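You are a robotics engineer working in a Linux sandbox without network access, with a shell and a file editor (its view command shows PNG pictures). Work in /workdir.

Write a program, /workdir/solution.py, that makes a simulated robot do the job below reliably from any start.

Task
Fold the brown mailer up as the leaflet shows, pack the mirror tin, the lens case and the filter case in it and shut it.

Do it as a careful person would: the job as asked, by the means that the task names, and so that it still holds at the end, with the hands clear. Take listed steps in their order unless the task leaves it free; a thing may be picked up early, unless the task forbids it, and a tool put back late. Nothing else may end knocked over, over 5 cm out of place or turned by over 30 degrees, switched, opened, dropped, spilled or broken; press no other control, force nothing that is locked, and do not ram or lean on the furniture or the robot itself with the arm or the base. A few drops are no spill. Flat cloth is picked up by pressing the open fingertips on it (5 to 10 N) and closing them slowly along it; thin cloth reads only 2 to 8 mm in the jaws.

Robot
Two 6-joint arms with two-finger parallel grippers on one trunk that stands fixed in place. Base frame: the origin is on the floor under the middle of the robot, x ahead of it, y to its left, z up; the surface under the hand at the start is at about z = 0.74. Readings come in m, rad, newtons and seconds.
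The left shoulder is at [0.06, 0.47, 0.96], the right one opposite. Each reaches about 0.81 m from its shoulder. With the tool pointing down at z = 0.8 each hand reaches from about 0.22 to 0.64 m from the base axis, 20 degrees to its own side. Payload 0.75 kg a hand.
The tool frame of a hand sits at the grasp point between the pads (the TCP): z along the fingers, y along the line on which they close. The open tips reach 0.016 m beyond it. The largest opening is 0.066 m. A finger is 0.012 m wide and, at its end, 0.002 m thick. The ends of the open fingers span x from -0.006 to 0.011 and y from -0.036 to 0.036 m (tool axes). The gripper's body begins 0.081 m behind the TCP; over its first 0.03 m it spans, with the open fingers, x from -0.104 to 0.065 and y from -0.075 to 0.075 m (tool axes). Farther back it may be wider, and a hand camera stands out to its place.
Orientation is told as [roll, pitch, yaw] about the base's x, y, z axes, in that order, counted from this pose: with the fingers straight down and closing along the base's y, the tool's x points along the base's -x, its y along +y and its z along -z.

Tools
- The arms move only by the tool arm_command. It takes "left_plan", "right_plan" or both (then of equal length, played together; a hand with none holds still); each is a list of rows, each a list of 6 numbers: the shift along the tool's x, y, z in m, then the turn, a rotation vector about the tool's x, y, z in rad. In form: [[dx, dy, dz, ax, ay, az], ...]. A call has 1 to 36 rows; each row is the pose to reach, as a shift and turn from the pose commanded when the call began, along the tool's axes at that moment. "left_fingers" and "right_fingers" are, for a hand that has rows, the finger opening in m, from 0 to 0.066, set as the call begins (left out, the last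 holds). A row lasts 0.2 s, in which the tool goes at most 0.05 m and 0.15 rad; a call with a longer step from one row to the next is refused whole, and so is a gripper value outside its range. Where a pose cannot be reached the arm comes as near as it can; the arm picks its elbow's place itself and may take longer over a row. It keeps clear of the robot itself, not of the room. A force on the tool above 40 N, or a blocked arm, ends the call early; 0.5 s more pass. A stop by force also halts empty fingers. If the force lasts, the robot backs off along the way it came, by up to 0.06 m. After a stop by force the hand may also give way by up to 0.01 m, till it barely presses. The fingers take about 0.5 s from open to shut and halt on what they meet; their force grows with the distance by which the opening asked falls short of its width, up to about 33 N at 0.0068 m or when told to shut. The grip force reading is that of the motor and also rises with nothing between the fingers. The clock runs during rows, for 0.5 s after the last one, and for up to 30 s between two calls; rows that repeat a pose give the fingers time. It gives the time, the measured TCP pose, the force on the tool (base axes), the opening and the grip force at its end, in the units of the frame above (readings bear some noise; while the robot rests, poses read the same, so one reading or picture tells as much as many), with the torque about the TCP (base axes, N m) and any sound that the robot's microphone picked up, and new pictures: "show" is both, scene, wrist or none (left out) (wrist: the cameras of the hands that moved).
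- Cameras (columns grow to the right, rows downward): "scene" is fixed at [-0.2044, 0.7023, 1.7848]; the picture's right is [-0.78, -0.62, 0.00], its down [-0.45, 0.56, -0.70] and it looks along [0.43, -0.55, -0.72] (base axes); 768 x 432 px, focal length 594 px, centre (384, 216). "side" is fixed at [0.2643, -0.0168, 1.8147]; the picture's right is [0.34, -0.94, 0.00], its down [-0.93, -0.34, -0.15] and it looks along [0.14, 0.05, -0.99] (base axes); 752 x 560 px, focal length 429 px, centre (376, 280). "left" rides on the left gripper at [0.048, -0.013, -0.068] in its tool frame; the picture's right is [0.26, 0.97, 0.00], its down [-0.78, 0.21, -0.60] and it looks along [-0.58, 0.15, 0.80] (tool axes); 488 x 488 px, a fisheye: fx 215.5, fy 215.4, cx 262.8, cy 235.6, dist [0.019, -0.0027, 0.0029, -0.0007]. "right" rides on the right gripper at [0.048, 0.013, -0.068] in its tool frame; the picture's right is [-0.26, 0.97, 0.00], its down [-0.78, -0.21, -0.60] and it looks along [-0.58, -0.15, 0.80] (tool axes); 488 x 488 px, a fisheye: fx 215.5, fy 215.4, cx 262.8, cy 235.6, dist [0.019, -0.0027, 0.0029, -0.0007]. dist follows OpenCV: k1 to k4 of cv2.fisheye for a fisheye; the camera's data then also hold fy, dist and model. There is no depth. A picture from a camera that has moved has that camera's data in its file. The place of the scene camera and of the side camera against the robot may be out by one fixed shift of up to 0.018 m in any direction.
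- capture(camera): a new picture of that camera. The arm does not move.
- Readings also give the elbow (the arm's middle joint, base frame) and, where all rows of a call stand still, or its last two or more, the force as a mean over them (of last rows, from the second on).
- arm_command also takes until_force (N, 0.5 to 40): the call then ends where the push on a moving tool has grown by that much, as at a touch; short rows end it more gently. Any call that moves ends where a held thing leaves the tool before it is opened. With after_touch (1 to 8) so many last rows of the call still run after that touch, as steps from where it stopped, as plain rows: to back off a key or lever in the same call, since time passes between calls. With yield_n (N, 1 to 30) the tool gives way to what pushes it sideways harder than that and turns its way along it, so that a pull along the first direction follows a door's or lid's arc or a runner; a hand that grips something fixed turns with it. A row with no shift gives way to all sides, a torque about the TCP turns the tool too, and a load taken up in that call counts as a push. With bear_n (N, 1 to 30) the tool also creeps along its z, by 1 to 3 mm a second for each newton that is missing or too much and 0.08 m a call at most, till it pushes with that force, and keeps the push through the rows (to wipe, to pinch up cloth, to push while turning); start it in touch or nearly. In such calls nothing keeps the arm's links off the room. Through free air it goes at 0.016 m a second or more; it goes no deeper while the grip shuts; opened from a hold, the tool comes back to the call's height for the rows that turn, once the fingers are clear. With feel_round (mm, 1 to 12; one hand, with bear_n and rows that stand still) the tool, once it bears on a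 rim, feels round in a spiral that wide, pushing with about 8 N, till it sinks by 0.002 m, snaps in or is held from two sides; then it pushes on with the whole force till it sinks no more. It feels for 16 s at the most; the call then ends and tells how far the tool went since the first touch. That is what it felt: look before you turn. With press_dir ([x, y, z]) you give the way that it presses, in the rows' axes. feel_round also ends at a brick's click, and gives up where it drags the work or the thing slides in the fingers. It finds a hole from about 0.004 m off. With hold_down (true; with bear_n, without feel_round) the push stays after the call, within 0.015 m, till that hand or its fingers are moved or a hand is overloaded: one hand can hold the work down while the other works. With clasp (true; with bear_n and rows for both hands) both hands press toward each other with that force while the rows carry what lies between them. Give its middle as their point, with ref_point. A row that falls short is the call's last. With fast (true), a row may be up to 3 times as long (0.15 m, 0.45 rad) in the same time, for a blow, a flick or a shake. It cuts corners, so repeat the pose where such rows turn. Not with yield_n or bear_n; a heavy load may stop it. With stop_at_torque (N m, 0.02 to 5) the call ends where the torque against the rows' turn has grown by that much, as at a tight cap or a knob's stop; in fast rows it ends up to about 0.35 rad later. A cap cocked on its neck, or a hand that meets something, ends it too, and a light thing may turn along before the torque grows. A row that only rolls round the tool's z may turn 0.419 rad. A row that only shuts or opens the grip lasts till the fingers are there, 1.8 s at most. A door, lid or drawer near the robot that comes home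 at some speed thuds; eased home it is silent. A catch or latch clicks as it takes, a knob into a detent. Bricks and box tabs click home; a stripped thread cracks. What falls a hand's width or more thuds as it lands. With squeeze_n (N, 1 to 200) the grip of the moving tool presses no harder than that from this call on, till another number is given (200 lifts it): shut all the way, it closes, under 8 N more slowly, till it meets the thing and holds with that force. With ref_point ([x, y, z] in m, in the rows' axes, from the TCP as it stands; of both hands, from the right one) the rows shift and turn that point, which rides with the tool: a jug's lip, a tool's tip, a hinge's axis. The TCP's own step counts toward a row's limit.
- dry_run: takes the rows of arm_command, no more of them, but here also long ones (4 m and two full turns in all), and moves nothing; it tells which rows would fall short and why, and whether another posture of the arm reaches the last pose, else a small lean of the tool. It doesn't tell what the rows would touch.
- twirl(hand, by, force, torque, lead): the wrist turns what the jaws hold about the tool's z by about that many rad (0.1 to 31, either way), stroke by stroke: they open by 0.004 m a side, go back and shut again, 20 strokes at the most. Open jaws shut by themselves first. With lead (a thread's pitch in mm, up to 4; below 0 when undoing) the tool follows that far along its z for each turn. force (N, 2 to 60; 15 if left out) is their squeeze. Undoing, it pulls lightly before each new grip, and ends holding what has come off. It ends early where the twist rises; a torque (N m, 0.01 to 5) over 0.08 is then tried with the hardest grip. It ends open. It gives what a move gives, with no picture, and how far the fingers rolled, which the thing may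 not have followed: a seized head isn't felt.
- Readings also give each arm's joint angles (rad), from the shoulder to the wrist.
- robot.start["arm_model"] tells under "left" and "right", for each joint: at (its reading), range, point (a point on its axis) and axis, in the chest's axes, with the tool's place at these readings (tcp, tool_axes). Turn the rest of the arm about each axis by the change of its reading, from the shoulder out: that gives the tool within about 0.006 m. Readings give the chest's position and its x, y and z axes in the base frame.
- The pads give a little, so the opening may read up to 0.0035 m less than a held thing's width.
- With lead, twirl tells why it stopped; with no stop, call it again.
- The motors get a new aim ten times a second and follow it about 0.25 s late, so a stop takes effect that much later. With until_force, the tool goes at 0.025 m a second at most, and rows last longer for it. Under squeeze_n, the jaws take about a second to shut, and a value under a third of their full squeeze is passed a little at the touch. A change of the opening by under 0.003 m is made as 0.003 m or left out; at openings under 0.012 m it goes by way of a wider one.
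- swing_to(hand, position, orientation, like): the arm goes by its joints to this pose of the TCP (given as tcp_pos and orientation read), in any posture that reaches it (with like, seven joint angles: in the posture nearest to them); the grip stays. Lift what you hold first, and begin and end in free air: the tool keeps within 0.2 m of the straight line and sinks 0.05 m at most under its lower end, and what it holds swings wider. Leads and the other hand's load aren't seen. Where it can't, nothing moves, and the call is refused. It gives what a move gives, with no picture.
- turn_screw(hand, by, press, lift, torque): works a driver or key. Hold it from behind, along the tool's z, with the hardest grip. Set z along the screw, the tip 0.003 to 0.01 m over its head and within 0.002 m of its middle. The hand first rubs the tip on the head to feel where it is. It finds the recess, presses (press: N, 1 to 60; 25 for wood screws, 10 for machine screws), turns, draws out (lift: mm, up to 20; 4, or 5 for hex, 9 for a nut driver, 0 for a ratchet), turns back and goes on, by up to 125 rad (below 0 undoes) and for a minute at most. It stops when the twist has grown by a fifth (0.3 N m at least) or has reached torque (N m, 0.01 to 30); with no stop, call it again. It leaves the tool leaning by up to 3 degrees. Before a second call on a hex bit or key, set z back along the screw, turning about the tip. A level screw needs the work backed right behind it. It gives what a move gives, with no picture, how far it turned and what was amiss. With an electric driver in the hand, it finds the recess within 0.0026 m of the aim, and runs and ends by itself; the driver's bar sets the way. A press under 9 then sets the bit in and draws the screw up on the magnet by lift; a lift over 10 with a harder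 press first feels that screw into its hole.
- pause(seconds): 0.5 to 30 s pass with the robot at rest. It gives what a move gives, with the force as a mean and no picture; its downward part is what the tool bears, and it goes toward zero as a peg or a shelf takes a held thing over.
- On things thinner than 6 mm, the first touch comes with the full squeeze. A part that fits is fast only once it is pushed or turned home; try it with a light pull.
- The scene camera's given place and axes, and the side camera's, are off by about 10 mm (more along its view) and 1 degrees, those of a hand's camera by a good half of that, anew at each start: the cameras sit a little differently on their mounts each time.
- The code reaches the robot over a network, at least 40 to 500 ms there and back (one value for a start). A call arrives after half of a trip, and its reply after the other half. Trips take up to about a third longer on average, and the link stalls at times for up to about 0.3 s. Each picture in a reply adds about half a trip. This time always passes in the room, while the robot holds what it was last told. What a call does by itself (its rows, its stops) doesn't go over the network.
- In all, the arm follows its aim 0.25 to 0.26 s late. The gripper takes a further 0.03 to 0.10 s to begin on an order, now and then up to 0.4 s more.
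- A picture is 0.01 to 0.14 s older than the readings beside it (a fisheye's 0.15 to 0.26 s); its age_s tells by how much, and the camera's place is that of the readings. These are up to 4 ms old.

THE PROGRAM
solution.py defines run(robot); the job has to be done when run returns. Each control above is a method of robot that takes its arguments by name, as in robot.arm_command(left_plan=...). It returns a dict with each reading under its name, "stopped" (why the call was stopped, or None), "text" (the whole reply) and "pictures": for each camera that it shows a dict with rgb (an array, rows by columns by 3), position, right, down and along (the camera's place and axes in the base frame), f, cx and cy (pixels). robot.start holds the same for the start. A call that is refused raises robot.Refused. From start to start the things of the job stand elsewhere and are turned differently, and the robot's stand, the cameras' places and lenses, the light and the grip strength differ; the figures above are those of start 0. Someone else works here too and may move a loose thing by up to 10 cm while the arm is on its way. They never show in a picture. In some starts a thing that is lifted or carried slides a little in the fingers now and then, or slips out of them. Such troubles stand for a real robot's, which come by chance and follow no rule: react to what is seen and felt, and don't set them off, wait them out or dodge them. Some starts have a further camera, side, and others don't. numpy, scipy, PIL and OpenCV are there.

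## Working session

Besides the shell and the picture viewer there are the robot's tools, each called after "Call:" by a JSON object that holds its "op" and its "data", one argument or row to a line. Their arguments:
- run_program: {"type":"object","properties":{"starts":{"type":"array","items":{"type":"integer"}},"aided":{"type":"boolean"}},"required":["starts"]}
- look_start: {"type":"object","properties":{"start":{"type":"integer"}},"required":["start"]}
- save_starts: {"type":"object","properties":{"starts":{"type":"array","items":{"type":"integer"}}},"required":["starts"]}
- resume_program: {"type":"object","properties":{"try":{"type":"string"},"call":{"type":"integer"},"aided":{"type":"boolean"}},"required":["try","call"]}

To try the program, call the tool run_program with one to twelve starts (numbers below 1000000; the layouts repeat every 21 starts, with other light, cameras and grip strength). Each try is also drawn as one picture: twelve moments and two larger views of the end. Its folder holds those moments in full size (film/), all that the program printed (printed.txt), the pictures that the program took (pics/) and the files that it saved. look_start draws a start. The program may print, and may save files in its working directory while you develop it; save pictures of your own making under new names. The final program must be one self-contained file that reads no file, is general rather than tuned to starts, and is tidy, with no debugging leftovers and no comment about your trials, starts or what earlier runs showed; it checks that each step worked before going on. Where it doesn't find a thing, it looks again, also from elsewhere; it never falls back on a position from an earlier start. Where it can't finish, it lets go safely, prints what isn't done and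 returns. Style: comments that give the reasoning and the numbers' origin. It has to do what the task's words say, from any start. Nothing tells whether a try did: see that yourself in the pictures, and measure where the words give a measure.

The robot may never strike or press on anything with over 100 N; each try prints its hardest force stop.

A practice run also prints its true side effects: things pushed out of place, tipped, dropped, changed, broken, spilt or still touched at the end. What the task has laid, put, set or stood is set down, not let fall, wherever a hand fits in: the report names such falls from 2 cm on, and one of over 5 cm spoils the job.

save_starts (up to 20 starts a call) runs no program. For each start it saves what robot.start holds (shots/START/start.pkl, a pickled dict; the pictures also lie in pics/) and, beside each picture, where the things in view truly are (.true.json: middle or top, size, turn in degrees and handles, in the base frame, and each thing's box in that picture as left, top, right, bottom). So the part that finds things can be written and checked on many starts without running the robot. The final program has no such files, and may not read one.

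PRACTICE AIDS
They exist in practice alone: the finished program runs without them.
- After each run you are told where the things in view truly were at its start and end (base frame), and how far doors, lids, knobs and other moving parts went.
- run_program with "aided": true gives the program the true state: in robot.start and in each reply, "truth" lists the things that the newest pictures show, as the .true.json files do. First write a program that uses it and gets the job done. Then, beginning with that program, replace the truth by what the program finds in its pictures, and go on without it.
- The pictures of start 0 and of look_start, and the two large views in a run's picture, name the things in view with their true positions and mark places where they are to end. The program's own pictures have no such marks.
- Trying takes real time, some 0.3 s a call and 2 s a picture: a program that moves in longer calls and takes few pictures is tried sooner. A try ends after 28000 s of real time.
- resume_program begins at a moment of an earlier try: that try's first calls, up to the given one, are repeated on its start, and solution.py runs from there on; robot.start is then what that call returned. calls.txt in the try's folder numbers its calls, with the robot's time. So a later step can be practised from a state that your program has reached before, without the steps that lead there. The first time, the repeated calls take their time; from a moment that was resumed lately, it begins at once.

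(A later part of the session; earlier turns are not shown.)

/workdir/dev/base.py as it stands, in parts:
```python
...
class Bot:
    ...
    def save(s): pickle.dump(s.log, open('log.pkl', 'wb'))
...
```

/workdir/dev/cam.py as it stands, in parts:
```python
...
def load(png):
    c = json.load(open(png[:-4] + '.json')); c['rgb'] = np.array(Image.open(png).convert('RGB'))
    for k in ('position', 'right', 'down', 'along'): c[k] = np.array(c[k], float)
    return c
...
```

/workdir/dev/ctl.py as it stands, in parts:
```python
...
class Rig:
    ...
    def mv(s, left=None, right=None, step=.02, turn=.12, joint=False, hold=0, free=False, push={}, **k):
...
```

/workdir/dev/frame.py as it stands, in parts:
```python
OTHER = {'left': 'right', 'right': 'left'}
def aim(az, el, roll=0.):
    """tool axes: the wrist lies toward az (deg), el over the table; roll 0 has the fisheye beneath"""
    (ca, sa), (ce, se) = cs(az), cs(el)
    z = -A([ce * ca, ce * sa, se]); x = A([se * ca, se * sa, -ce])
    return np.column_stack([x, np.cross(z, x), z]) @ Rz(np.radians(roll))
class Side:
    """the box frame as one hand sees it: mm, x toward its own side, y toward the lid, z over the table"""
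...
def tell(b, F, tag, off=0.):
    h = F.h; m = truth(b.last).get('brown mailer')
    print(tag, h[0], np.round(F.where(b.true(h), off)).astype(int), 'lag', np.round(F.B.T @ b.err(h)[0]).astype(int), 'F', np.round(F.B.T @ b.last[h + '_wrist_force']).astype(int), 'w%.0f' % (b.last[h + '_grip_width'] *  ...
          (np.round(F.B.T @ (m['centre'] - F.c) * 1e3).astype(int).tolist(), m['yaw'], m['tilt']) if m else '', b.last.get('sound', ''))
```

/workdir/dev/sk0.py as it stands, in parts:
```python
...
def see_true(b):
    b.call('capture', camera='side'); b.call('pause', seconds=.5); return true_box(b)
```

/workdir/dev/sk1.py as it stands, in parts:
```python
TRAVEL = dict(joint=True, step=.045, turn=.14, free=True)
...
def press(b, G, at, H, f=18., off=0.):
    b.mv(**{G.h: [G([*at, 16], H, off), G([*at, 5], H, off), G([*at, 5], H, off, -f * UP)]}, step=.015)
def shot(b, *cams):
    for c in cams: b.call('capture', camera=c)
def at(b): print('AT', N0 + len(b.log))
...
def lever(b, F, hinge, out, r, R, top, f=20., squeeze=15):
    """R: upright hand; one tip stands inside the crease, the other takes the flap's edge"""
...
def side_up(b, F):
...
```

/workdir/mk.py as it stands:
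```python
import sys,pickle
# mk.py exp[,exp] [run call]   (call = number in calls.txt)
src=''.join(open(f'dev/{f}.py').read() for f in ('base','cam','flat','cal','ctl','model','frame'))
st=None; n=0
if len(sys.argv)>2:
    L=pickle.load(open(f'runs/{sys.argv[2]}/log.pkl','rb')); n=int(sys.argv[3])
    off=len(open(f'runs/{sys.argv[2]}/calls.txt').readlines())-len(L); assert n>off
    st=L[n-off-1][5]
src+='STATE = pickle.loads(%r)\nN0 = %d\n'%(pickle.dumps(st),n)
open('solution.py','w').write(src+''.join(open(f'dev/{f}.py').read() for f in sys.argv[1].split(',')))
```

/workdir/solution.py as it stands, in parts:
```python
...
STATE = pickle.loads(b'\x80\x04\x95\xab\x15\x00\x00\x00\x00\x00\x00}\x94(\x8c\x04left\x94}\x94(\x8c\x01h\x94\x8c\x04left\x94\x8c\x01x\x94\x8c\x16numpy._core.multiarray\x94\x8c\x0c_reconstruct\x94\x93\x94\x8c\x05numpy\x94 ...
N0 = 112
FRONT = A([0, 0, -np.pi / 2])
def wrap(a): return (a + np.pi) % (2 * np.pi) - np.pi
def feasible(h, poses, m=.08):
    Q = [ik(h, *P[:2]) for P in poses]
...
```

```bash
cd /workdir && cat dev/model.py dev/sk0.py dev/sk1.py dev/e.py
```

```text
def mirror(poly): return [(-x, y) for x, y in poly][::-1]
def sym(half): return half + mirror(half)
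EAR = [(90, 54.5), (135, 54.5), (136.8, 57), (136.8, 91.3), (111, 104.5), (90, 109.2)]
# name: parent, a point on the crease, the direction across it, outline
PANELS = {
    'base': (None, None, None, sym([(93.4, -51.5), (93.4, 51.5)])),
    'front': ('base', (0, -51.5), (0, -1), sym([(.01, -100), (5, -101.5), (8.3, -105), (9.5, -109.2), (90, -109.2), (90, -51.5)])),
    'back': ('base', (0, 51.5), (0, 1), sym([(90, 51.5), (90, 109.2)])),
    'lid': ('back', (0, 109.2), (0, 1), sym([(82.2, 109.2), (82.2, 209.1)])),
    'tuck': ('lid', (0, 209.1), (0, 1), sym([(77, 209.1), (77, 240), (74.4, 249.7), (67.5, 256.6), (58, 259.7)]))}
for _n, _s in (('R', 1), ('L', -1)):
    _f = (lambda p: p) if _s > 0 else mirror
    PANELS.update({
        'fear' + _n: ('front', (90 * _s, -80), (_s, 0), _f([(x, -y) for x, y in EAR][::-1])),
        'bear' + _n: ('back', (90 * _s, 80), (_s, 0), _f(EAR)),
        'wing' + _n: ('lid', (82.2 * _s, 160), (_s, 0), _f([(82.2, 110.5), (95, 114), (110, 126), (123.3, 142.5), (130.2, 160), (130.6, 170), (130, 184.3), (82.2, 201.8)])),
        'outer' + _n: ('base', (93.4 * _s, 0), (_s, 0), _f([(93.4, -52.4), (151.3, -52.4), (151.3, 52.4), (93.4, 52.4)])),
        'top' + _n: ('outer' + _n, (151.3 * _s, 0), (_s, 0), _f([(151.3, -48.4), (158.4, -48.4), (158.4, 48.4), (151.3, 48.4)])),
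        'inner' + _n: ('top' + _n, (158.4 * _s, 0), (_s, 0), _f([(158.4, -48.4), (213, -45.2), (213, 45.2), (158.4, 48.4)]))})
def placed(ang):
    """panel -> (R, t): flat point (x, y, 0 = mid-plane; mm) to the box frame (z over the table)"""
    T = {}
    for n, (par, at, out, _) in PANELS.items():
        if par is None: T[n] = (np.eye(3), A([0, 0, 1.5])); continue
        R = rv(A([out[1], -out[0], 0.]) * np.radians(ang.get(n, 0))); a = A([*at, 0.]); Rp, tp = T[par]
        T[n] = (Rp @ R, Rp @ (a - R @ a) + tp)
    return T
def on(ang, n, x, y, z=0):
    R, t = placed(ang)[n]; return R @ A([x, y, z], float) + t
def hexa(c, n=(5, 5, 5)):
    """surface points of a hexahedron given by two rectangles (x0,x1,y0,y1,z)"""
    U = np.stack(np.meshgrid(*[np.linspace(0, 1, k) for k in n], indexing='ij'), -1).reshape(-1, 3); U = U[((U == 0) | (U == 1)).any(1)]
    r = A(c[0]) * (1 - U[:, 2:]) + A(c[1]) * U[:, 2:]
    return np.c_[r[:, 0] + (r[:, 1] - r[:, 0]) * U[:, 0], r[:, 2] + (r[:, 3] - r[:, 2]) * U[:, 1], r[:, 4]]
def hand_parts(h, w):
    g = w * 500; s = 1 if h == 'right' else -1; P = {}
    f = np.vstack([hexa(((-1.2, 8.5, g, g + 2.2, 16), (-17.2, 18, g + 4.3, g + 21.4, -30)), (4, 3, 12)), hexa(((-17.2, 18, g + 4.3, g + 21.4, -30), (-27, 30, g + 7, g + 33, -60)), (5, 4, 5)), hexa(((-27, 30, g + 7, g + 33, -60), (-22, 22, g + 5, g + 36, -81)), (5, 4, 3))])
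    P['f+'] = f; P['f-'] = f * [1, -1, 1]
    P['rail'] = hexa(((-32, 28, -75, 75, -81), (-32, 28, -75, 75, -113)), (7, 15, 4))
    P['body'] = hexa(((-30, 30, -35, 35, -113), (-30, 30, -35, 35, -215)), (5, 5, 9))
    P['d405'] = np.vstack([hexa(((-104, -62, -22, 22, -100), (-98, -56, -22, 22, -138)), (6, 6, 5)), hexa(((-62, -30, -14, 14, -115), (-62, -30, -14, 14, -140)), (4, 3, 3))])
    P['fish'] = hexa(((36, 65, 13 * s - 14, 13 * s + 14, -62), (36, 65, 13 * s - 14, 13 * s + 14, -92)), (5, 5, 5))
    return P
FRONT = A([0, 0, -np.pi / 2])
def wrap(a): return (a + np.pi) % (2 * np.pi) - np.pi
def feasible(h, poses, m=.08):
    Q = [ik(h, *P[:2]) for P in poses]
    return all(q is not None and q[4] > .28 and q[2] > .35 and np.all(q > QLO + m) and np.all(q < QHI - m) for q in Q)
def world(h, p, R, push=(0, 0, 0)):
    """tip at p (m, base frame), R as aim() gives it for that side"""
    F = Side([p[0], p[1], FRONT[2]], h); return F([0, 0, (p[2] - .74) * 1000], R, 0, push)
def park(b, hands=HANDS, **k):
    b.mv(**{h: Side([.3, 0, FRONT[2]], h)([300, 0, 190], aim(-10, 80, 60)) for h in hands}, joint=True, step=.045, turn=.14, free=True, **k)
def carry(b, h, item, to, yaw=None):
    """item: x, y, direction across it"""
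    for el in (90, 80, 70, 60):
        best = None
        for k in range(-4, 5):
            a = item[2] + k * item[3]; y = A([np.cos(a), np.sin(a), 0]); x = A([-y[1], y[0], 0]); x = x * np.sign(x @ (A([*item[:2], 0]) - SH[h]))
            R = axes(x * cs(el)[0] - [0, 0, cs(el)[1]], y); P = lambda c, z, R=R: (A([c[0], c[1], .74 + z]) - R @ [.0036, 0, .016] + R[:, 2] * .004, R)
            turn = Rz(np.arctan2(*(A(to[:2]) - SH[h][:2])[::-1]) - np.arctan2(*(A(item[:2]) - SH[h][:2])[::-1]))
            S = [P(item, .09), P(item, .008), P(to, .09, turn @ R), P(to, .009, turn @ R)]
            if feasible(h, S):
                cost = abs(ik(h, *S[0])[5])
                if best is None or cost < best[0]: best = cost, S
        if best: break
    S = best[1]
    b.mv(**{h: S[0], h + '_fingers': .066}, joint=True, step=.045, turn=.14, free=True); b.mv(**{h: S[1]})
    b.mv(**{h: S[1], h + '_fingers': 0.}, hold=4); print('grip', b.last[h + '_grip_width'])
    b.mv(**{h: [S[0], S[2], S[3]]}, step=.03); b.mv(**{h: S[3], h + '_fingers': .066}, hold=2); b.mv(**{h: S[2]}, step=.04)
def stroke(b, c0, c1, turn, r=.09):
    """drag the card's point c0 to c1 and turn it about that point"""
    U = np.linspace(0, 1, 7); W = {}; up = {}
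    for h in HANDS:
        pts = [np.r_[c0 + (c1 - c0) * u + r * A(cs(-90 * SG[h] + np.degrees(turn) * (u - .5))), .743] for u in U]
        for el, az in [(e, a) for e in (75, 65, 55, 45) for a in (0, 15, -15, -60)]:
            R = aim(az, el, 0); lift = A([0, 0, .0049 * cs(el)[0]])
            W[h] = [world(h, p + lift, R, (0, 0, -7)) for p in pts]; up[h] = [world(h, p + [0, 0, z], R) for p in (pts[0], pts[-1]) for z in (.06, .012)]
            if feasible(h, W[h] + up[h]): break
        else: raise ValueError('no pose')
    b.mv(**{h: up[h][0] for h in HANDS}, left_fingers=0., right_fingers=0., joint=True, step=.045, turn=.14, free=True)
    b.mv(**{h: [up[h][1], W[h][0][:2], W[h][0], W[h][0]] + W[h][1:] + [W[h][-1], W[h][-1][:2], up[h][2]] for h in HANDS}, step=.015)
def pivot(box): return box[:2] + .035 * A([-np.sin(box[2]), np.cos(box[2])])
def slide(b, x0, see):
    goal = A([x0, 0, FRONT[2]])
    for i in range(8):
        box = see(); d = pivot(goal) - pivot(box); turn = wrap(goal[2] - box[2]); print('box', np.round(box[:2] * 1e3), np.round(np.degrees(box[2])))
        if np.linalg.norm(d) < .008 and abs(turn) < .04: return
        if np.linalg.norm(d) > .03: turn = 0
        stroke(b, pivot(box), pivot(goal), turn / np.ceil(abs(turn) / 1.2 + 1e-6))
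def see_true(b):
    b.call('capture', camera='side'); b.call('pause', seconds=.5); return true_box(b)
TRAVEL = dict(joint=True, step=.045, turn=.14, free=True)
UP = A([0, 0, 1.])
def wall_pt(sg, x, th, r, d=4.):
    c, s = cs(th); return [x, sg * (51.5 + r * c + d * s), 1.5 + r * s - d * c]
def nick(F, hinge, out, r, top, E, f=8., off=-33, z=0):
    """pad against the free edge of a flat flap, then along its arc"""
    o = A([*out, 0.]); H = A([*hinge, z])
    W = [F(H + o * (r + 8), E, off, -2.5 * UP)] * 2 + [F(H + o * r, E, off, -2.5 * UP - 3 * o)] + [F(H + o * r, E, off, -2.5 * UP - f * o)] * 2 + [F(H + o * r, E, off, -f * o)]
    for t in np.linspace(0, top, int(top / 5) + 1)[1:]:
        c, s = cs(t); W.append(F(H + o * (r * c + 1.5 * s) + UP * r * s, E, off, -f * (o * c + UP * s)))
    return W
def press(b, G, at, H, f=18., off=0.):
    b.mv(**{G.h: [G([*at, 16], H, off), G([*at, 5], H, off), G([*at, 5], H, off, -f * UP)]}, step=.015)
def shot(b, *cams):
    for c in cams: b.call('capture', camera=c)
def at(b): print('AT', N0 + len(b.log))
LIFT = A([(0, 94, 29, 0), (7, 92, 28, 6), (14, 86, 24, 11), (22, 78, 18, 18), (35, 72, 10, 28), (70, 72, 6, 56), (90, 72, 0, 75), (110, 72, -8, 85), (130, 72, -14, 92), (145, 72, -20, 95), (155, 72, -24, 95)])
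def lift_pose(F, t, f=2.):
    x, el, k = (np.interp(t, LIFT[:, 0], LIFT[:, i]) for i in (1, 2, 3)); c, s = cs(t)
    return F(wall_pt(1, x, t, 115, 0), Rx(np.radians(k)) @ aim(0, el, 90), -33, [0, -f * s, f * c])
def shift(b, box, goal):
    H = aim(0, 55, 0); S = lambda u, z, f=0: {h: Side(box + (goal - box) * u, h)([125, 0, z], H, 0, -f * UP) for h in HANDS}
    b.mv(**S(0, 70), left_fingers=0., right_fingers=0., **TRAVEL)
    W = [S(0, 16), S(0, 5), S(0, 5, 7), S(0, 5, 7), S(.5, 5, 7), S(1, 5, 7), S(1, 5, 7), S(1, 5), S(1, 70)]
    b.mv(**{h: [w[h] for w in W] for h in HANDS}, step=.012)
def lever(b, F, hinge, out, r, R, top, f=20., squeeze=15):
    """R: upright hand; one tip stands inside the crease, the other takes the flap's edge"""
    h = F.h; o = A([*out, 0.]); k = np.sign(o @ R[:, 1]); H = A([*hinge, 0.]); a = min(8., (66 - r) / 2); E = lambda t: rv(np.cross(UP, o) * np.radians(t)) @ R
    P = lambda z, t, f=0: F(H - o * a + UP * z, E(t), -33 * k, -f * UP)
    b.mv(**{h: P(100, 2), h + '_fingers': .066}, **TRAVEL); b.mv(**{h: P(25, 2)}, step=.03); b.mv(**{h: P(9, 2)}, hold=1); tell(b, F, 'over', -33 * k)
    b.mv(**{h: [P(3, 2.2), P(3, 2.2, f)]}, hold=1, step=.005); tell(b, F, 'land', -33 * k)
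    b.mv(**{h: P(3, 2.2, f), h + '_fingers': r / 1000 - .004}, hold=5, squeeze_n=squeeze); w = b.last[h + '_grip_width'] * 500; tell(b, F, 'shut%.0f' % b.last[h + '_finger_force'], -w * k)
    b.mv(**{h: F(H - o * (a - 33 + w) + 3 * UP, E(-top), -w * k, -f * UP)}, turn=.06, hold=3); tell(b, F, 'lever%.0f' % b.last[h + '_finger_force'], -w * k)
    b.mv(**{h: F(H - o * (a - 33 + w) + 3 * UP, E(-top / 3), -w * k, -f / 2 * UP)}, turn=.1)
    b.mv(**{h: [P(3, -top / 3), P(3, -top / 3), P(60, -top / 3)], h + '_fingers': .066}, squeeze_n=200); tell(b, F, 'up', -33 * k)
def front_pose(F, t, f=3., out=0.):
    c, s = cs(t); E = Rx(np.radians(np.interp(t, (30, 80, 100, 170), (15, 12, 12, 25)))) @ aim(0, 78, 0); under = np.interp(t, (12, 45), (10, 8))
    p = A([-30, -51.5 - (57.7 * c + 1.5 * s) - out + under * .22, 57.7 * s - under]) if t <= 85 else A(wall_pt(-1, -30, t, 48, 1.5)) + [0, 0, 1.3]
    return F(p, E, 33 if t < 100 else 12, f * np.interp(t, (12, 40), (0, 1)) * A([0, s, c]) + f * np.interp(t, (45, 80), (1.7, 0)) * A([0, c, -s]))
def ear_pose(F, sg, wall, a, w, rho=33., f=0.):
    """the inner finger of a hand from the side on the ear's outer face; a=None: both fingers about wall and ear"""
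    M = Rx(np.radians(sg * (wall - 90))); z, R = (36, aim(0, 26, 0)) if sg > 0 else (22, aim(3, 48, 0)); o = A([0, sg * 51.5, 1.5])
    if a is None: return F(o + M @ [63, -sg * 1.5, z], M @ R)
    c, s = cs(a); gap = np.interp(a, (-30, 25, 60, 130, 170), (14, 5, 2, 1.5, 1.5)) + (sg < 0) * np.interp(a, (0, 40, 90, 150), (1, 4, 1, 0))
    return F(o + M @ [90 + rho * c + gap * s, sg * (-rho * s + gap * c), z], M @ R, sg * w / 2, f * A([-s, -sg * c, 0]))
def ear(b, F, sg, wall, a0=0):
    h = F.h; w = 54; P = lambda a, f=0, **k: ear_pose(F, sg, wall, a, w, f=f, **k); S = P(a0 - 12)
    out = lambda P, d, z=0: (P[0] - P[1][:, 2] * d + UP * z, P[1])
    b.mv(**{h: out(S, .06, .03), h + '_fingers': w / 1000}, **TRAVEL); b.mv(**{h: S})
    for T in ((10, 30, 50, 70, 90), (110, 130, 150)): b.mv(**{h: [P(a, 1.5) for a in T]}, step=.01); tell(b, F, 'ear', sg * w / 2)
    C = P(None); b.mv(**{h: C, h + '_fingers': .002}, step=.007, hold=8, squeeze_n=15); tell(b, F, 'pinch')
    b.mv(**{h: [C, C, P(130), P(110), P(90), out(P(80), .06)], h + '_fingers': w / 1000}, step=.012, squeeze_n=200); tell(b, F, 'free')
def side_pose(F, t, be, el, w, f=0., r=45., out=0.):
    """the inner finger's tip on the inner wall: outer wall at t, the inner one bent on by be"""
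    top = be * np.interp(be, (45, 180), (.15, .5)); d = lambda a: A(cs(a))
    p = A([93.4, 1.5]) + 57.9 * d(t) + 7.1 * d(t + top) + r * d(t + be) + (np.interp(t + be, (13, 75, 130, 170), (7, 3.7, 3.7, 1.5)) + out) * d(t + be - 90)
    n = d(t + be + 90)
    return F([p[0], -15, p[1]], Rx(np.radians(np.interp(t, (0, 60), (0, 12)))) @ aim(0, el, 90), w / 2, f * A([n[0], 0, n[1]]))
def side_up(b, F):
    h = F.h; P = lambda *a, **k: side_pose(F, *a, **k); S = F([221, -15, 3.5], aim(0, 50, 90))
    b.mv(**{h: (S[0] + .07 * UP, S[1]), h + '_fingers': 0.}, **TRAVEL); b.mv(**{h: S}, step=.02); tell(b, F, 'down')
    b.mv(**{h: [F([209, -15, 3.5], aim(0, 50, 90)), F([204, -15, 14], aim(0, 50, 90), 0, [-2, 0, 1]), P(0, 45, 50, 0, 2)]}, step=.006); tell(b, F, 'bend')
    b.mv(**{h: [P(t, 45, el, 0, 2) for t, el in ((8, 50), (16, 50), (26, 52), (36, 58), (47, 66), (58, 75))]}, step=.01); tell(b, F, 'lift')
    b.mv(**{h: P(74, 45, 78, 54, 2), h + '_fingers': .054}, hold=1); tell(b, F, 'open', 27)
    b.mv(**{h: [P(t, be, el, 54, 2.5, r=43) for t, be, el in ((84, 45, 78), (91, 50, 78), (91, 65, 76), (91, 82, 74), (91, 100, 76))]}, step=.008); tell(b, F, 'over', 27); shot(b, h); at(b)
    for be, el, w in ((115, 80, 50), (130, 84, 44), (145, 87, 36), (160, 90, 26), (172, 90, 17)):
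        b.mv(**{h: P(91, be, el, w, 2, r=41), h + '_fingers': w / 1000}, step=.008, hold=1); tell(b, F, 'roll', w / 2)
    shot(b, h); C = F([89.9, -15, 20], Rx(.2) @ aim(0, 90, 90))
    b.mv(**{h: C, h + '_fingers': 0.}, hold=5); tell(b, F, 'pinch'); at(b)
    b.mv(**{h: C, h + '_fingers': .03}, hold=3); tell(b, F, 'let go'); b.mv(**{h: (C[0] + .08 * UP, C[1])}); tell(b, F, 'up')
def run(robot):
    b = Rig(robot, STATE); see = lambda: see_true(b)
    try:
        for h in ('right', 'left'):
            box = see(); F = Side(box, h); G = Side(box, OTHER[h]); F.c[2] -= .002 * (h == 'right'); H = aim(0, 58, 0)
            b.mv(**{G.h: G([22, -13, 110], H), G.h + '_fingers': 0.03}, **TRAVEL); press(b, G, (22, -13), H, 16); tell(b, G, 'hold')
            ear(b, F, -1, 84, -17); ear(b, F, 1, 76)
            b.mv(**{G.h: G([22, -13, 110], H)}, step=.03); park(b); see(); tell(b, F, 'end'); at(b)
        shot(b, 'scene')
    finally: b.save()
```

```bash
cd /workdir && cat dev/cam.py dev/flat.py dev/cal.py chk.py t17.py mont.py
```

```text
import json, numpy as np, cv2
from PIL import Image
def load(png):
    c = json.load(open(png[:-4] + '.json')); c['rgb'] = np.array(Image.open(png).convert('RGB'))
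    for k in ('position', 'right', 'down', 'along'): c[k] = np.array(c[k], float)
    return c
def campose(c):
    R = np.column_stack([c['right'], c['down'], c['along']]); u, _, v = np.linalg.svd(R)
    return np.array(c['position'], float), u @ v
def proj_c(c, Q):
    if 'dist' in c:
        r = np.hypot(Q[..., 0], Q[..., 1]) + 1e-12; t = np.arctan2(r, Q[..., 2]); k = c['dist']; t2 = t * t
        d = t * (1 + t2 * (k[0] + t2 * (k[1] + t2 * (k[2] + t2 * k[3])))) / r
        return np.stack([c['f'] * d * Q[..., 0] + c['cx'], c['fy'] * d * Q[..., 1] + c['cy']], -1)
    return np.stack([c['f'] * Q[..., 0] / Q[..., 2] + c['cx'], c['f'] * Q[..., 1] / Q[..., 2] + c['cy']], -1)
def proj(c, P, pose=None):
    p, R = pose or campose(c)
    return proj_c(c, (np.asarray(P) - p) @ R)
def rectify(c, centre, yaw, pose=None, res=0.0005, box=(-.24, .24, -.13, .28), z=.743):
    xs = np.arange(box[0], box[1], res); ys = np.arange(box[3], box[2], -res)
    X, Y = np.meshgrid(xs, ys); co, si = np.cos(yaw), np.sin(yaw)
    P = np.stack([centre[0] + co * X - si * Y, centre[1] + si * X + co * Y, np.full_like(X, z)], -1)
    uv = proj(c, P, pose).astype(np.float32)
    return cv2.remap(c['rgb'], uv[..., 0], uv[..., 1], cv2.INTER_CUBIC)
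import numpy as np, cv2
from scipy.ndimage import map_coordinates
HALF = [(0,-100),(5,-101.5),(8.3,-105),(9.5,-109.2),(90,-109.2),(111,-104.5),(136.8,-91.3),(136.8,-57),(135,-54.5),(93.4,-54.5),(93.4,-52.4),(151.3,-52.4),(151.3,-48.4),(158.4,-48.4),(213,-45.2),
 (213,45.2),(158.4,48.4),(151.3,48.4),(151.3,52.4),(93.4,52.4),(93.4,54.5),(135,54.5),(136.8,57),(136.8,91.3),(111,104.5),(90,109.2),(82,110.5),(95,114),(110,126),(123.3,142.5),(130.2,160),(130.6,170),(130,184.3),(82.3,201.8),(82.3,209.1),(77,209.1),(77,240),(74.4,249.7),(67.5,256.6),(58,259.7),(0,259.7)]
def outline():
    H = np.array(HALF) / 1000
    return np.vstack([H, H[-2:0:-1] * [-1, 1]])
def samples(step=.004):
    O = outline(); P = []; T = []; S = []
    for i, (a, b) in enumerate(zip(O, np.roll(O, -1, 0))):
        L = np.linalg.norm(b - a)
        if L < .006: continue
        n = max(1, int((L - .003) / step))
        for u in (np.arange(n) + .5) / n:
            p = a + (b - a) / L * (.0015 + u * (L - .003))
            if abs(abs(p[1]) - .053) < .003 and abs(p[0]) < .139: continue
            if abs(p[0]) > .21 and abs(p[1]) < .011: continue
            if abs(p[0]) < .1 and abs(p[1] - .11) < .006: continue
            P.append(p); T.append((b - a) / L); S.append(i)
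    P = np.array(P); T = np.array(T)
    return np.c_[P, np.zeros(len(P))], np.c_[T[:, 1], -T[:, 0], np.zeros(len(P))], np.array(S)
def sample_img(im, uv):
    return cv2.remap(im, uv[..., 0].astype(np.float32), uv[..., 1].astype(np.float32), cv2.INTER_LINEAR, borderValue=0)
def fit_flat(c, p, R, reach=(30, 20, 12, 6, 3, 3)):
    """camera pose (p,R) in the blank's frame (z=0 at top face)"""
    P, N, S = samples(); im = cv2.GaussianBlur(c['rgb'].astype(np.float32), (0, 0), .7)
    lg = np.log(im + 8); sat = lg[..., 0] - lg[..., 2]; lum = im.mean(2)
    for L in reach:
        uv = proj(c, P, (p, R)); T = np.cross([0, 0, 1], N)
        t = proj(c, P + T * 1e-4, (p, R)) - uv; n = np.c_[t[:, 1], -t[:, 0]]; n /= np.linalg.norm(n, axis=1)[:, None]
        o = proj(c, P + N * 1e-4, (p, R)) - uv; n *= np.sign((o * n).sum(1))[:, None]; ppm = (o * n).sum(1) * 10
        s = np.arange(-L - 3, L + 3.01, .5); g = uv[:, None] + s[None, :, None] * n[:, None]
        Sa = sample_img(sat, g); Lu = sample_img(lum, g)
        d = Sa[:, :-6] - Sa[:, 6:]; sm = s[3:-3]
        valid = (np.minimum(Lu[:, :-6], Lu[:, 6:]) > 35)
        d = np.where(valid, d, 0) * np.exp(-.5 * (sm / (1.5 * L))**2)
        k = np.clip(d.argmax(1), 1, d.shape[1] - 2); i = np.arange(len(P)); a, b_, e = d[i, k - 1], d[i, k], d[i, k + 1]
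        off = sm[k] + .5 * np.clip(.5 * (a - e) / (a - 2 * b_ + e - 1e-9), -1, 1)
        good = (b_ > .08) & (Lu[i, np.minimum(k + 8, len(s) - 1)] > Lu[i, np.maximum(k - 2, 0)] * 1.05)
        # side faces turned to the camera end at the lower edge
        Pz = P.copy(); Pz[:, 2] = np.where(((p - P) * N).sum(1) > 0, -.003, 0) * SIDE
        tgt = uv + off[:, None] * n
        for it in range(4):
            f = lambda x: ((proj(c, Pz, (p + x[:3], rv(x[3:]) @ R)) - tgt) * n).sum(1)
            r = f(np.zeros(6)); J = np.stack([(f(np.eye(6)[j] * 1e-5) - r) / 1e-5 for j in range(6)], 1)
            w = good / (1 + (r / max(.6, L / 4))**2)
            x = -np.linalg.solve(J.T @ (J * w[:, None]) + np.diag([1e4] * 3 + [1e3] * 3) * (L / 3)**2, J.T @ (w * r))
            p = p + x[:3]; R = rv(x[3:]) @ R
    r = ((proj(c, Pz, (p, R)) - tgt) * n).sum(1)
    return p, R, dict(good=good, r=r, mm=-r / ppm, S=S, uv=proj(c, Pz, (p, R)), tgt=tgt, facing=((p - P) * N).sum(1) > 0, P=P, cov=np.linalg.inv(J.T @ (J * w[:, None]) + np.eye(6)), ppm=ppm)
SIDE = 1.0
from scipy.optimize import least_squares
A = np.array
def prep(c):
    return c
class Cal:
    def __init__(s): s.x = np.zeros(12); s.obs = []
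    def add(s, h, q, p, R, p2, R2):
        tp, tR = fk(h, q); s.obs.append((q, tR.T @ (p - tp), tR.T @ R, p2, R2))
        def res(x):
            out = []
            for q, pc, Rc, p2, R2 in s.obs:
                a, M = fk(h, q + x[:6]); pp = a + M @ (pc + x[6:9]); RR = M @ rv(x[9:12]) @ Rc
                out += [(pp + RR @ Rc.T @ -pc - (p2 + R2 @ Rc.T @ -pc)) / .001, logR(RR @ R2.T) / .004]
            return np.r_[np.concatenate(out), x[:6] / A([.015, .015, .015, .04, .04, .04]), x[6:9] / .004, x[9:12] / .01]
        s.x = least_squares(res, s.x).x
class Rig(Bot):
    def __init__(s, robot, state=None):
        Bot.__init__(s, robot); s.cal = {'left': Cal(), 'right': Cal()}
        if state:
            s.cmd = state['cmd']
            for h in s.cal: s.cal[h].x = state['x'][h]
    def call(s, name, **k):
        r = Bot.call(s, name, **k); s.log[-1] += ({h: s.cal[h].x.copy() for h in s.cal},)
        return r
    def true(s, h): return fk(h, joints(s.last, h) + s.cal[h].x[:6])
    def tocmd(s, h, p, R):
        q = ik(h, A(p, float), R)
        if q is None: raise ValueError('out of reach %s %s' % (h, p))
        if np.any(q < QLO) or np.any(q > QHI): print('LIMIT', h, np.round(q, 2))
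        return fk(h, q - s.cal[h].x[:6])
    def mv(s, left=None, right=None, **k):
        W = {h: [s.tocmd(h, *x) for x in (w if isinstance(w, list) else [w])] for h, w in (('left', left), ('right', right)) if w is not None}
        before = dict(s.cmd); r = s.go(**W, **k)
        if r['stopped']:
            for h in W:   # the command lies on the path, where the tool got to
                path = [before[h]] + W[h]; m = s.pose(h)[0]; best = None
                for (a, Ra), (b, Rb) in zip(path, path[1:]):
                    u = np.clip((m - a) @ (b - a) / ((b - a) @ (b - a) + 1e-12), -1 if a is path[0][0] else 0, 1); pt = a + u * (b - a)
                    if best is None or np.linalg.norm(pt - m) < best[0]: best = (np.linalg.norm(pt - m), pt, Ra @ rv(max(u, 0) * logR(Ra.T @ Rb)))
                s.cmd[h] = best[1:]
            s.log[-1] = s.log[-1][:3] + (dict(s.cmd),) + s.log[-1][4:]
        return r
    def jmv(s, **k):
        W = {}
        for h in ('left', 'right'):
            if h in k:
                w = k.pop(h); Q = [ik(h, *s.cmd[h])] + [ik(h, *s.tocmd(h, *x)) for x in (w if isinstance(w, list) else [w])]
                W[h] = [fk(h, a + (b - a) * u) for a, b in zip(Q, Q[1:]) for u in np.arange(1, 7) / 6]
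        return s.go(**W, **dict(dict(step=.045, turn=.14), **k))
    def calibrate(s, c0, yaw):
        park = {'left': (A([.3, .38, 1.0]), R0), 'right': (A([.3, -.38, 1.0]), R0)}
        s.go(**park, step=.045); B = Rz(yaw); c0 = A([c0[0], c0[1], .743])
        for h in ('right', 'left'):
            for az, tilt, roll, d in ((1.0, .2, -1.2, .13), (1.7, .7, -1.2, .13), (1.7, .7, 0, .13), (1.2, .25, 0, .13), (.2, .4, .8, .13)):
                az *= SG[h]; R = Rz(az) @ Ry(-tilt) @ Rz(roll * SG[h]) @ R0
                p = c0 + [.02, 0, 0] - R[:, 2] * d + R[:, 0] * .02; p[1] += -SG[h] * .04 - c0[1]
                r = s.jmv(**{h: (p, R)}, hold=2, show='wrist')
                c = r['pictures'][h]; p, R = campose(c)
                p1, R1, I = fit_flat(c, B.T @ (p - c0), B.T @ R)
                s.cal[h].add(h, joints(r, h), p, R, c0 + B @ p1, B @ R1)
            s.jmv(**{h: park[h]}); print(h, np.round(np.degrees(s.cal[h].x[:6]), 1), np.round(s.cal[h].x[6:9] * 1e3, 1))
def angles(r):
    return ' '.join('%s=%.0f' % (''.join(w[0] for w in n.split()), t['now']) for n, t in sorted(truth(r).items()) if 'now' in t and abs(t['now']) > .5)
class Frame:
    def __init__(s, c, yaw): s.c = A([c[0], c[1], .74]); s.B = Rz(yaw)
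    def tip(s, p, R, side=0, w=0.0):
        """pose of the TCP for a fingertip at p (mm, blank frame, z above table)"""
        R = s.B @ R
        return s.c + s.B @ (A(p) / 1000) - R @ [.0036, side * w / 2, .016], R
    def where(s, b, h, side=0):
        p, R = b.true(h); return s.B.T @ (p + R @ [.0036, side * b.last[h + '_grip_width'] / 2, .016] - s.c) * 1000
def show(b, F, h, side, tag):
    T = truth(b.last); m = T.get('brown mailer')
    print(tag, h[0], np.round(F.where(b, h, side), 1), 'lag', np.round(F.B.T @ b.err(h)[0]), 'F', np.round(F.B.T @ b.last[h + '_wrist_force'], 1), 'w%.1f' % (b.last[h + '_grip_width'] * 1e3), angles(b.last),
          (np.round(F.B.T @ (m['centre'] - F.c) * 1e3).tolist(), m['yaw'], m['tilt']) if m else '', b.last.get('sound', ''))
def cs(deg): return np.cos(np.radians(deg)), np.sin(np.radians(deg))
for f in ('base','cam','flat','cal','ctl','model','frame'): exec(open(f'dev/{f}.py').read())
def slab(P, poly):
    H = cv2.convexHull(A(poly, np.float32))[:, 0].astype(float); E = np.roll(H, -1, 0) - H; N = np.c_[E[:, 1], -E[:, 0]]; N /= np.linalg.norm(N, axis=1)[:, None] + 1e-9
    N *= np.sign(((H - H.mean(0)) * N).sum(1))[:, None]
    d = (P[:, :2] @ N.T - (H * N).sum(1)).max(1); e = abs(P[:, 2]) - 1.5
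    return np.where((d > 0) & (e > 0), np.hypot(d, e), np.maximum(d, e))
_hexa = hexa
def hexa(c, n=(5,5,5)): return _hexa(c, tuple(2 * k for k in n))
def cloud(h, pose, w): return {k: pose[0] * 1000 + v @ pose[1].T for k, v in hand_parts(h, w / 1000).items()}
def chk(box, h, pose, w, ang, tag='', other=None, lim=8):
    B = Rz(box[2]); c = A([box[0], box[1], .74]) * 1000; T = placed(ang); out = []; C = cloud(h, pose, w)
    for k, W in C.items():
        P = (W - c) @ B
        if P[:, 2].min() < lim: out.append('%s/table %.0f' % (k, P[:, 2].min()))
        d = np.maximum(180 - W[:, 0], 0) * 0 + np.maximum(W[:, 0] - 180, W[:, 2] - 830)
        if d.min() < lim: out.append('%s/stand %.0f' % (k, d.min()))
        for n, (R, t) in T.items():
            d = slab((P - t) @ R, PANELS[n][3]); i = d.argmin()
            if d[i] < lim and P[i, 2] > 6: out.append('%s/%s %.0f@%.0f' % (k, n, d[i], 16 - ((W[i] - pose[0] * 1000) @ pose[1])[2]))
    if other:
        from scipy.spatial import cKDTree
        O = cloud(OTHER[h], *other); d = cKDTree(np.vstack(list(O.values()))).query(np.vstack(list(C.values())))[0].min(); out.append('hands %.0f' % d)
    q = ik(h, *pose[:2])
    print(tag, 'UNREACH' if q is None else np.round(q, 1), ', '.join(out))
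exec(open('chk.py').read()); exec(open('dev/sk1.py').read())
box=[.38,0,-np.pi/2]; F=Side(box,'right'); G=Side(box,'left')
H=G([45,-13,5],aim(0,56,0)); base=dict(back=75,lid=4,wingR=16,front=84,fearR=89,bearR=89,fearL=89,bearL=89)
for t in (2,-35): chk(box,'right',F([152.7,-25,3],Ry(np.radians(t))@aim(0,90,-90),-33),66,base,t)
for t,be,el,w in ((0,45,50,0),(36,45,58,0),(74,45,78,54),(91,65,76,54),(91,100,76,54),(91,130,84,44),(91,160,90,26),(91,180,90,10)):
    top=be*np.interp(be,(45,180),(.15,.5)); ang=dict(base,outerR=t,topR=top,innerR=be-top); P=side_pose(F,t,be,el,w,r=42)
    chk(box,'right',P,w,ang,(t,be),(H,30),lim=6)
import sys,os
from PIL import Image, ImageDraw
# usage: mont.py out cols scale files...
out,cols,sc=sys.argv[1],int(sys.argv[2]),float(sys.argv[3]); fs=sys.argv[4:]
ims=[]
for f in fs:
    crop=None
    if '@' in f: f,c=f.split('@'); crop=tuple(map(int,c.split(',')))
    im=Image.open(f).convert('RGB')
    if crop: im=im.crop(crop)
    im=im.resize((int(im.width*sc),int(im.height*sc)),Image.LANCZOS)
    ImageDraw.Draw(im).text((4,4),os.path.basename(f)[:-4],fill='yellow'); ims.append(im)
w=max(i.width for i in ims);h=max(i.height for i in ims)
W=Image.new('RGB',(w*min(cols,len(ims)),h*((len(ims)+cols-1)//cols)))
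for k,i in enumerate(ims): W.paste(i,((k%cols)*w,(k//cols)*h))
W.save('v/'+out+'.png')
```

View /workdir/start0/pics/000_scene.png

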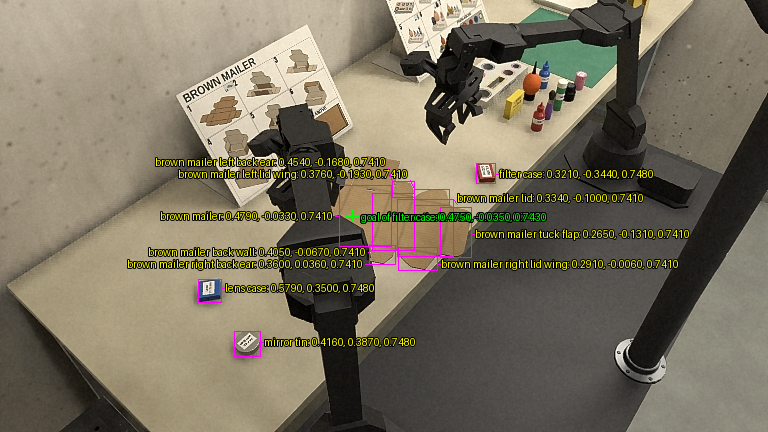

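```bash
cd /workdir && cat > dev/e.py <<'E'
def run(robot):
    b = Rig(robot, STATE); see = lambda: see_true(b)
    try:
        h = 'right'
        box = see(); F = Side(box, h); G = Side(box, OTHER[h]); F.c[2] -= .002 * (h == 'right'); H = aim(0, 56, 0)
        lever(b, F, (158.4, -14), (1, 0), 54.6, aim(0, 90, -90), 32); at(b)
        box = see(); F = Side(box, h); G = Side(box, OTHER[h]); F.c[2] -= .002 * (h == 'right')
        b.mv(**{h: F([240, -15, 120], aim(0, 50, 90)), G.h: G([45, -13, 110], H), G.h + '_fingers': 0.03}, **TRAVEL); press(b, G, (45, -13), H, 16); tell(b, G, 'hold'); at(b)
        side_up(b, F)
        shot(b, 'scene')
    finally: b.save()
E
python3 mk.py sk0,sk1,e 028_start9 152
```

```text
(no output)
```

Call:
{"op": "resume_program", "data": {
  "try": "028_start9",
  "call": 152,
  "aided": true
}}

```text
start 9: the program crashed; ended at 341 s after 25 calls; force stops 0; side effects: optics mailer right side is still touched; optics mailer right inner is still touched; picture: runs/029_start9/film.png
truly, at the start (base frame, m): brown mailer middle [0.367, 0.065, 0.741], turned -97.0 degrees; mirror tin middle [0.365, 0.356, 0.748], turned 42.0 degrees; brown mailer inside top [0.371, 0.064, 0.743], turned -97.0 degrees; lens case middle [0.554, 0.258, 0.748], turned -77.0 degrees; filter case middle [0.257, -0.204, 0.748], turned 59.0 degrees; brown mailer right wall top middle [0.349, -0.089, 0.741], turned to -0.0 degrees (shut 90.0, open 0.0); brown mailer right outer wall middle [0.352, -0.057, 0.741], turned to -0.0 degrees (shut 90.0, open 0.0); brown mailer right inner wall middle [0.345, -0.12, 0.741], turned to -0.0 degrees (shut 90.0, open 0.0); brown mailer right front ear middle [0.275, -0.037, 0.741], turned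 to -0.0 degrees (shut 90.0, open 0.0); brown mailer right back ear middle [0.432, -0.056, 0.741], turned to 0.0 degrees (shut 90.0, open 0.0); brown mailer right lid wing middle [0.513, -0.056, 0.741], turned to 0.0 degrees (shut 90.0, open 0.0); brown mailer front wall middle [0.287, 0.074, 0.741], turned to 0.0 degrees (shut 90.0, open 0.0); brown mailer back wall middle [0.447, 0.055, 0.741], turned to -0.0 degrees (shut 90.0, open 0.0); brown mailer left inner wall middle [0.389, 0.25, 0.741], turned to -0.0 degrees (shut 90.0, open 0.0); brown mailer left wall top middle [0.385, 0.219, 0.741], turned to -0.0 degrees (shut 90.0, open 0.0); brown mailer lid middle [0.525, 0.046, 0.741], turned to -0.0 degrees (shut 90.0, open 0.0)
truly, at the end (base frame, m): brown mailer middle [0.378, 0.007, 0.741], turned -87.0 degrees; mirror tin middle [0.365, 0.356, 0.748], turned 42.0 degrees; brown mailer inside top [0.382, 0.007, 0.743], turned -87.0 degrees; lens case middle [0.554, 0.258, 0.748], turned -77.0 degrees; filter case middle [0.362, -0.379, 0.748], turned 21.0 degrees; brown mailer right inner wall middle [0.381, -0.069, 0.779], turned to 102.6 degrees (shut 90.0, open 0.0); brown mailer right wall top middle [0.382, -0.084, 0.802], turned to 50.5 degrees (shut 90.0, open 0.0); brown mailer right front ear middle [0.354, -0.084, 0.769], turned to 89.4 degrees (shut 90.0, open 0.0); brown mailer right outer wall middle [0.382, -0.087, 0.771], turned to 88.9 degrees (shut 90.0, open 0.0); brown mailer left front ear middle [0.345, 0.092, 0.769], turned to 99.4 degrees (shut 90.0, open 0.0); brown mailer right back ear middle [0.421, -0.081, 0.775], turned to 89.1 degrees (shut 90.0, open 0.0); brown mailer left back ear middle [0.412, 0.098, 0.775], turned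 to 91.9 degrees (shut 90.0, open 0.0); brown mailer front wall middle [0.327, 0.005, 0.77], turned to 91.3 degrees (shut 90.0, open 0.0); brown mailer back wall middle [0.438, 0.01, 0.769], turned to 72.1 degrees (shut 90.0, open 0.0); brown mailer left outer wall middle [0.372, 0.13, 0.742], turned to 0.2 degrees (shut 90.0, open 0.0); brown mailer right lid wing middle [0.459, -0.091, 0.847], turned to 15.6 degrees (shut 90.0, open 0.0)
truly, parts that move: brown mailer right wall top turns from 90 (shut) to 0 (open) degrees: -0 at the start, -1.4 to 60.2 on the way, 50.5 at the end; brown mailer right outer wall turns from 90 (shut) to 0 (open) degrees: -0 at the start, -0.1 to 90.3 on the way, 88.9 at the end; brown mailer right inner wall turns from 90 (shut) to 0 (open) degrees: -0 at the start, -0.1 to 102.6 on the way, 102.6 at the end; brown mailer right front ear turns from 90 (shut) to 0 (open) degrees: -0 at the start, -17.3 to 172 on the way, 89.4 at the end; brown mailer right back ear turns from 90 (shut) to 0 (open) degrees: 0 at the start, -1 to 172 on the way, 89.1 at the end; brown mailer right lid wing turns from 90 (shut) to 0 (open) degrees: 0 at the start, 0 to 15.8 on the way, 15.6 at the end; brown mailer front wall turns from 90 (shut) to 0 (open) degrees: 0 at the start, 0 to 92.1 on the way, 91.3 at the end; brown mailer back wall turns from 90 (shut) to 0 (open) degrees: -0 at the start, -0 to 78.4 on the way, 72.1 at the end
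-1] F [-5  4 20] w63 bw=73 fw=83 l=3 rbe=89 rfe=89 rlw=16 ([0, 0, 4], -88.0, 0) 
lever15 r [157 -14   2] lag [ 3 -1 -1] F [ 5 -3 20] w56 bw=73 fw=83 l=3 rbe=89 rfe=89 riw=34 rlw=16 rwt=1 ([0, 0, 4], -89.0, 0) 
up r [152 -15  58] lag [-1 -1 -2] F [ 1  0 -3] w66 bw=73 fw=83 l=3 rbe=89 rfe=89 riw=10 rlw=16 rwt=-1 ([-9, 0, 4], -88.0, 0) 
AT 162
hold l [40 -5 21] lag [-5  8 16] F [ 6 -1 36] w29 bw=72 fw=92 lbe=89 lfe=98 l=3 rfe=89 riw=10 ([0, 0, 1], -88.0, 0) 
AT 166
down r [221 -13   4] lag [0 1 0] F [ 1 -3  3] w0 bw=72 fw=92 lbe=89 lfe=98 l=3 riw=10 rwt=-1 ([0, 0, 3], -88.0, 0) 
bend r [197 -11  33] lag [3 4 3] F [5 0 0] w0 bw=72 fw=92 lbe=91 lfe=99 l=3 rfe=89 riw=35 rwt=12 ([-1, 1, 3], -87.0, 0) 
lift r [121 -15 102] lag [1 0 0] F [ 5 -2  1] w0 bw=72 fw=92 lbe=92 lfe=99 rbe=88 rfe=89 riw=37 rlw=16 row=54 rwt=12 ([0, 1, 3], -87.0, 0) 
open r [ 92 -15 107] lag [0 0 1] F [ 5 -3  3] w54 bw=72 fw=92 lbe=92 lfe=99 rbe=88 rfe=89 riw=34 rlw=16 row=73 rwt=10 ([0, 1, 3], -87.0, 0) 
over r [ 48 -15  59] lag [2 0 0] F [ 4 -4  2] w54 bw=72 fw=92 lbe=92 lfe=99 rbe=94 rfe=90 riw=52 rlw=16 row=90 rwt=50 ([0, 2, 3], -87.0, 0) 
AT 173
roll r [ 52 -16  49] lag [ 1 -1  0] F [ 3 -4  3] w50 bw=72 fw=92 lbe=92 lfe=99 rbe=92 rfe=89 riw=62 rlw=16 row=89 rwt=54 ([0, 2, 3], -87.0, 0) 
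roll r [ 58 -14  38] lag [3 0 0] F [ 4 -3  2] w44 bw=72 fw=92 lbe=92 lfe=99 rbe=90 rfe=89 riw=72 rlw=16 row=88 rwt=60 ([0, 2, 3], -87.0, 0) 
roll r [ 64 -14  32] lag [2 1 2] F [ 5 -2  4] w36 bw=72 fw=92 lbe=92 lfe=99 rbe=89 rfe=89 riw=86 rlw=16 row=88 rwt=57 ([0, 2, 3], -87.0, 0) 
Traceback (most recent call last):
  File "solution.py", line 547, in run
    side_up(b, F)
    ~~~~~~~^^^^^^
  File "solution.py", line 535, in side_up
    b.mv(**{h: P(91, be, el, w, 2, r=41), h + '_fingers': w / 1000}, step=.008, hold=1); tell(b, F, 'roll', w / 2)
    ~~~~^^^^^^^^^^^^^^^^^^^^^^^^^^^^^^^^^^^^^^^^^^^^^^^^^^^^^^^^^^^^^^^^^^^^^^^^^^^^^^^
  File "solution.py", line 328, in mv
    if odd or r['stopped']: s.save(); raise RuntimeError('%d %s %s' % (len(s.log), odd, r['stopped']))
                                      ^^^^^^^^^^^^^^^^^^^^^^^^^^^^^^^^^^^^^^^^^^^^^^^^^^^^^^^^^^^^^^^^
RuntimeError: 25 [] stopped in row 2 (right hand): the held thing left the tool; the commanded pose is now the measured one
```

```bash
cd /workdir && cat runs/029_start9/printed.txt | head -8; tail -8 runs/029_start9/calls.txt; ls runs/029_start9/film runs/029_start9/pics; python3 - <<'E'
import pickle
L=pickle.load(open('runs/029_start9/log.pkl','rb'))
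for l in L[-3:]: print(l[2]['text'][:900]); print()
E
```

```text
over r [152 -13   9] lag [0 1 0] F [ 2 -3  2] w66 bw=73 fw=83 l=3 rbe=89 rfe=89 rlw=16 ([0, 0, 3], -88.0, 0) 
land r [153 -13   3] lag [0 0 0] F [-4  5 21] w66 bw=73 fw=83 l=3 rbe=89 rfe=89 rlw=16 ([0, 0, 4], -88.0, 0) 
shut15 r [155 -14   3] lag [ 1  0 -1] F [-5  4 20] w63 bw=73 fw=83 l=3 rbe=89 rfe=89 rlw=16 ([0, 0, 4], -88.0, 0) 
lever15 r [157 -14   2] lag [ 3 -1 -1] F [ 5 -3 20] w56 bw=73 fw=83 l=3 rbe=89 rfe=89 riw=34 rlw=16 rwt=1 ([0, 0, 4], -89.0, 0) 
up r [152 -15  58] lag [-1 -1 -2] F [ 1  0 -3] w66 bw=73 fw=83 l=3 rbe=89 rfe=89 riw=10 rlw=16 rwt=-1 ([-9, 0, 4], -88.0, 0) 
AT 162
hold l [40 -5 21] lag [-5  8 16] F [ 6 -1 36] w29 bw=72 fw=92 lbe=89 lfe=98 l=3 rfe=89 riw=10 ([0, 0, 1], -88.0, 0) 
AT 166
170 331.8 s arm_command
171 332.8 s arm_command
172 335.8 s arm_command
173 335.9 s capture
174 337.2 s arm_command
175 338.2 s arm_command
176 339.2 s arm_command
177 340.9 s arm_command
runs/029_start9/film:
00_211s.png
01_224s.png
02_238s.png
03_238s.png
04_251s.png
05_265s.png
06_280s.png
07_294s.png
08_311s.png
09_311s.png
10_328s.png
11_341s.png

runs/029_start9/pics:
199_side.json
199_side.png
210_side.json
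210_side.png
221_right.json
221_right.png
time_s: 338.2
left_tcp_pos: [0.372, 0.0543, 0.7763]
left_orientation: [0.049, -0.611, -1.52]
left_wrist_force: [-2.5, 6.4, 35.3]
left_torque: [1.33, 0.68, -0.23]
left_grip_width: 0.0294
left_finger_force: 0.1
left_joint angles: [0.794, 0.635, 0.0, 1.789, 1.065, 0.403, -1.646]
left_elbow: [0.2181, 0.309, 1.166]
right_tcp_pos: [0.3626, -0.0668, 0.7938]
right_orientation: [0.131, -0.232, -0.002]
right_wrist_force: [-2.5, -4.1, 2.4]
right_torque: [0.18, 0.0, 0.01]
right_grip_width: 0.0441
right_finger_force: 0.9
right_joint angles: [0.972, 0.609, 0.0, 1.627, -0.187, 0.675, 1.091]
right_elbow: [0.184, -0.2879, 1.172]
right joints allow a turn about the tool's z of: [1.92, -4.014]
chest position: [-0.0004, -0.0, 0.96]
chest axes: [[1.0, 0.0, 0.0005], [0.0, 1.0, 0.0], [-0.0005, 0.0, 1.0]]

time_s: 339.2
left_tcp_pos: [0.3719, 0.0543, 0.7763]
left_orientation: [0.047, -0.611, -1.519]
left_wrist_force: [-2.6, 5.9, 34.3]
left_torque: [1.28, 0.71, -0.17]
left_grip_width: 0.0294
left_finger_force: 0.1
left_joint angles: [0.794, 0.635, 0.0, 1.789, 1.065, 0.403, -1.646]
left_elbow: [0.2181, 0.309, 1.166]
right_tcp_pos: [0.3634, -0.0678, 0.7897]
right_orientation: [0.086, -0.237, 0.0]
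right_wrist_force: [-2.3, -4.7, 3.8]
right_torque: [0.17, 0.0, 0.0]
right_grip_width: 0.0363
right_finger_force: 1.2
right_joint angles: [0.983, 0.634, 0.0, 1.597, -0.225, 0.721, 1.127]
right_elbow: [0.185, -0.2821, 1.167]
right joints allow a turn about the tool's z of: [1.92, -4.189]
chest position: [-0.0004, -0.0, 0.96]
chest axes: [[1.0, 0.0, 0.0005], [0.0, 1.0, 0.0], [-0.0005, 0.0, 1.0]]

time_s: 340.9
left_tcp_pos: [0.3717, 0.0543, 0.7768]
left_orientation: [0.047, -0.609, -1.518]
left_wrist_force: [-3.7, 1.8, 3.3]
left_torque: [0.25, -0.22, 0.15]
left_grip_width: 0.0297
left_finger_force: 0.1
left_joint angles: [0.796, 0.635, 0.0, 1.789, 1.056, 0.405, -1.635]
left_elbow: [0.2181, 0.309, 1.166]
right_tcp_pos: [0.3633, -0.0682, 0.7883]
right_orientation: [0.037, -0.244, 0.003]
right_wrist_force: [-1.2, -2.5, 3.5]
right_torque: [0.11, 0.02, 0.01]
right_grip_width: 0.0258
right_finger_force: 3.3
right_joint angles: [0.997, 0.654, 0.0, 1.56, -0.262, 0.778, 1.162]
right_elbow: [0.1849, -0.2771, 1.1622]
right joints allow a turn about the tool's z of: [1.92, -4.189]
chest position: [-0.0002, -0.0, 0.96]
chest axes: [[1.0, 0.0, 0.0002], [0.0, 1.0, 0.0], [-0.0002, 0.0, 1.0]]
stopped in row 2 (right hand): the held thing left the tool; the commanded pose is now the measured one
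```

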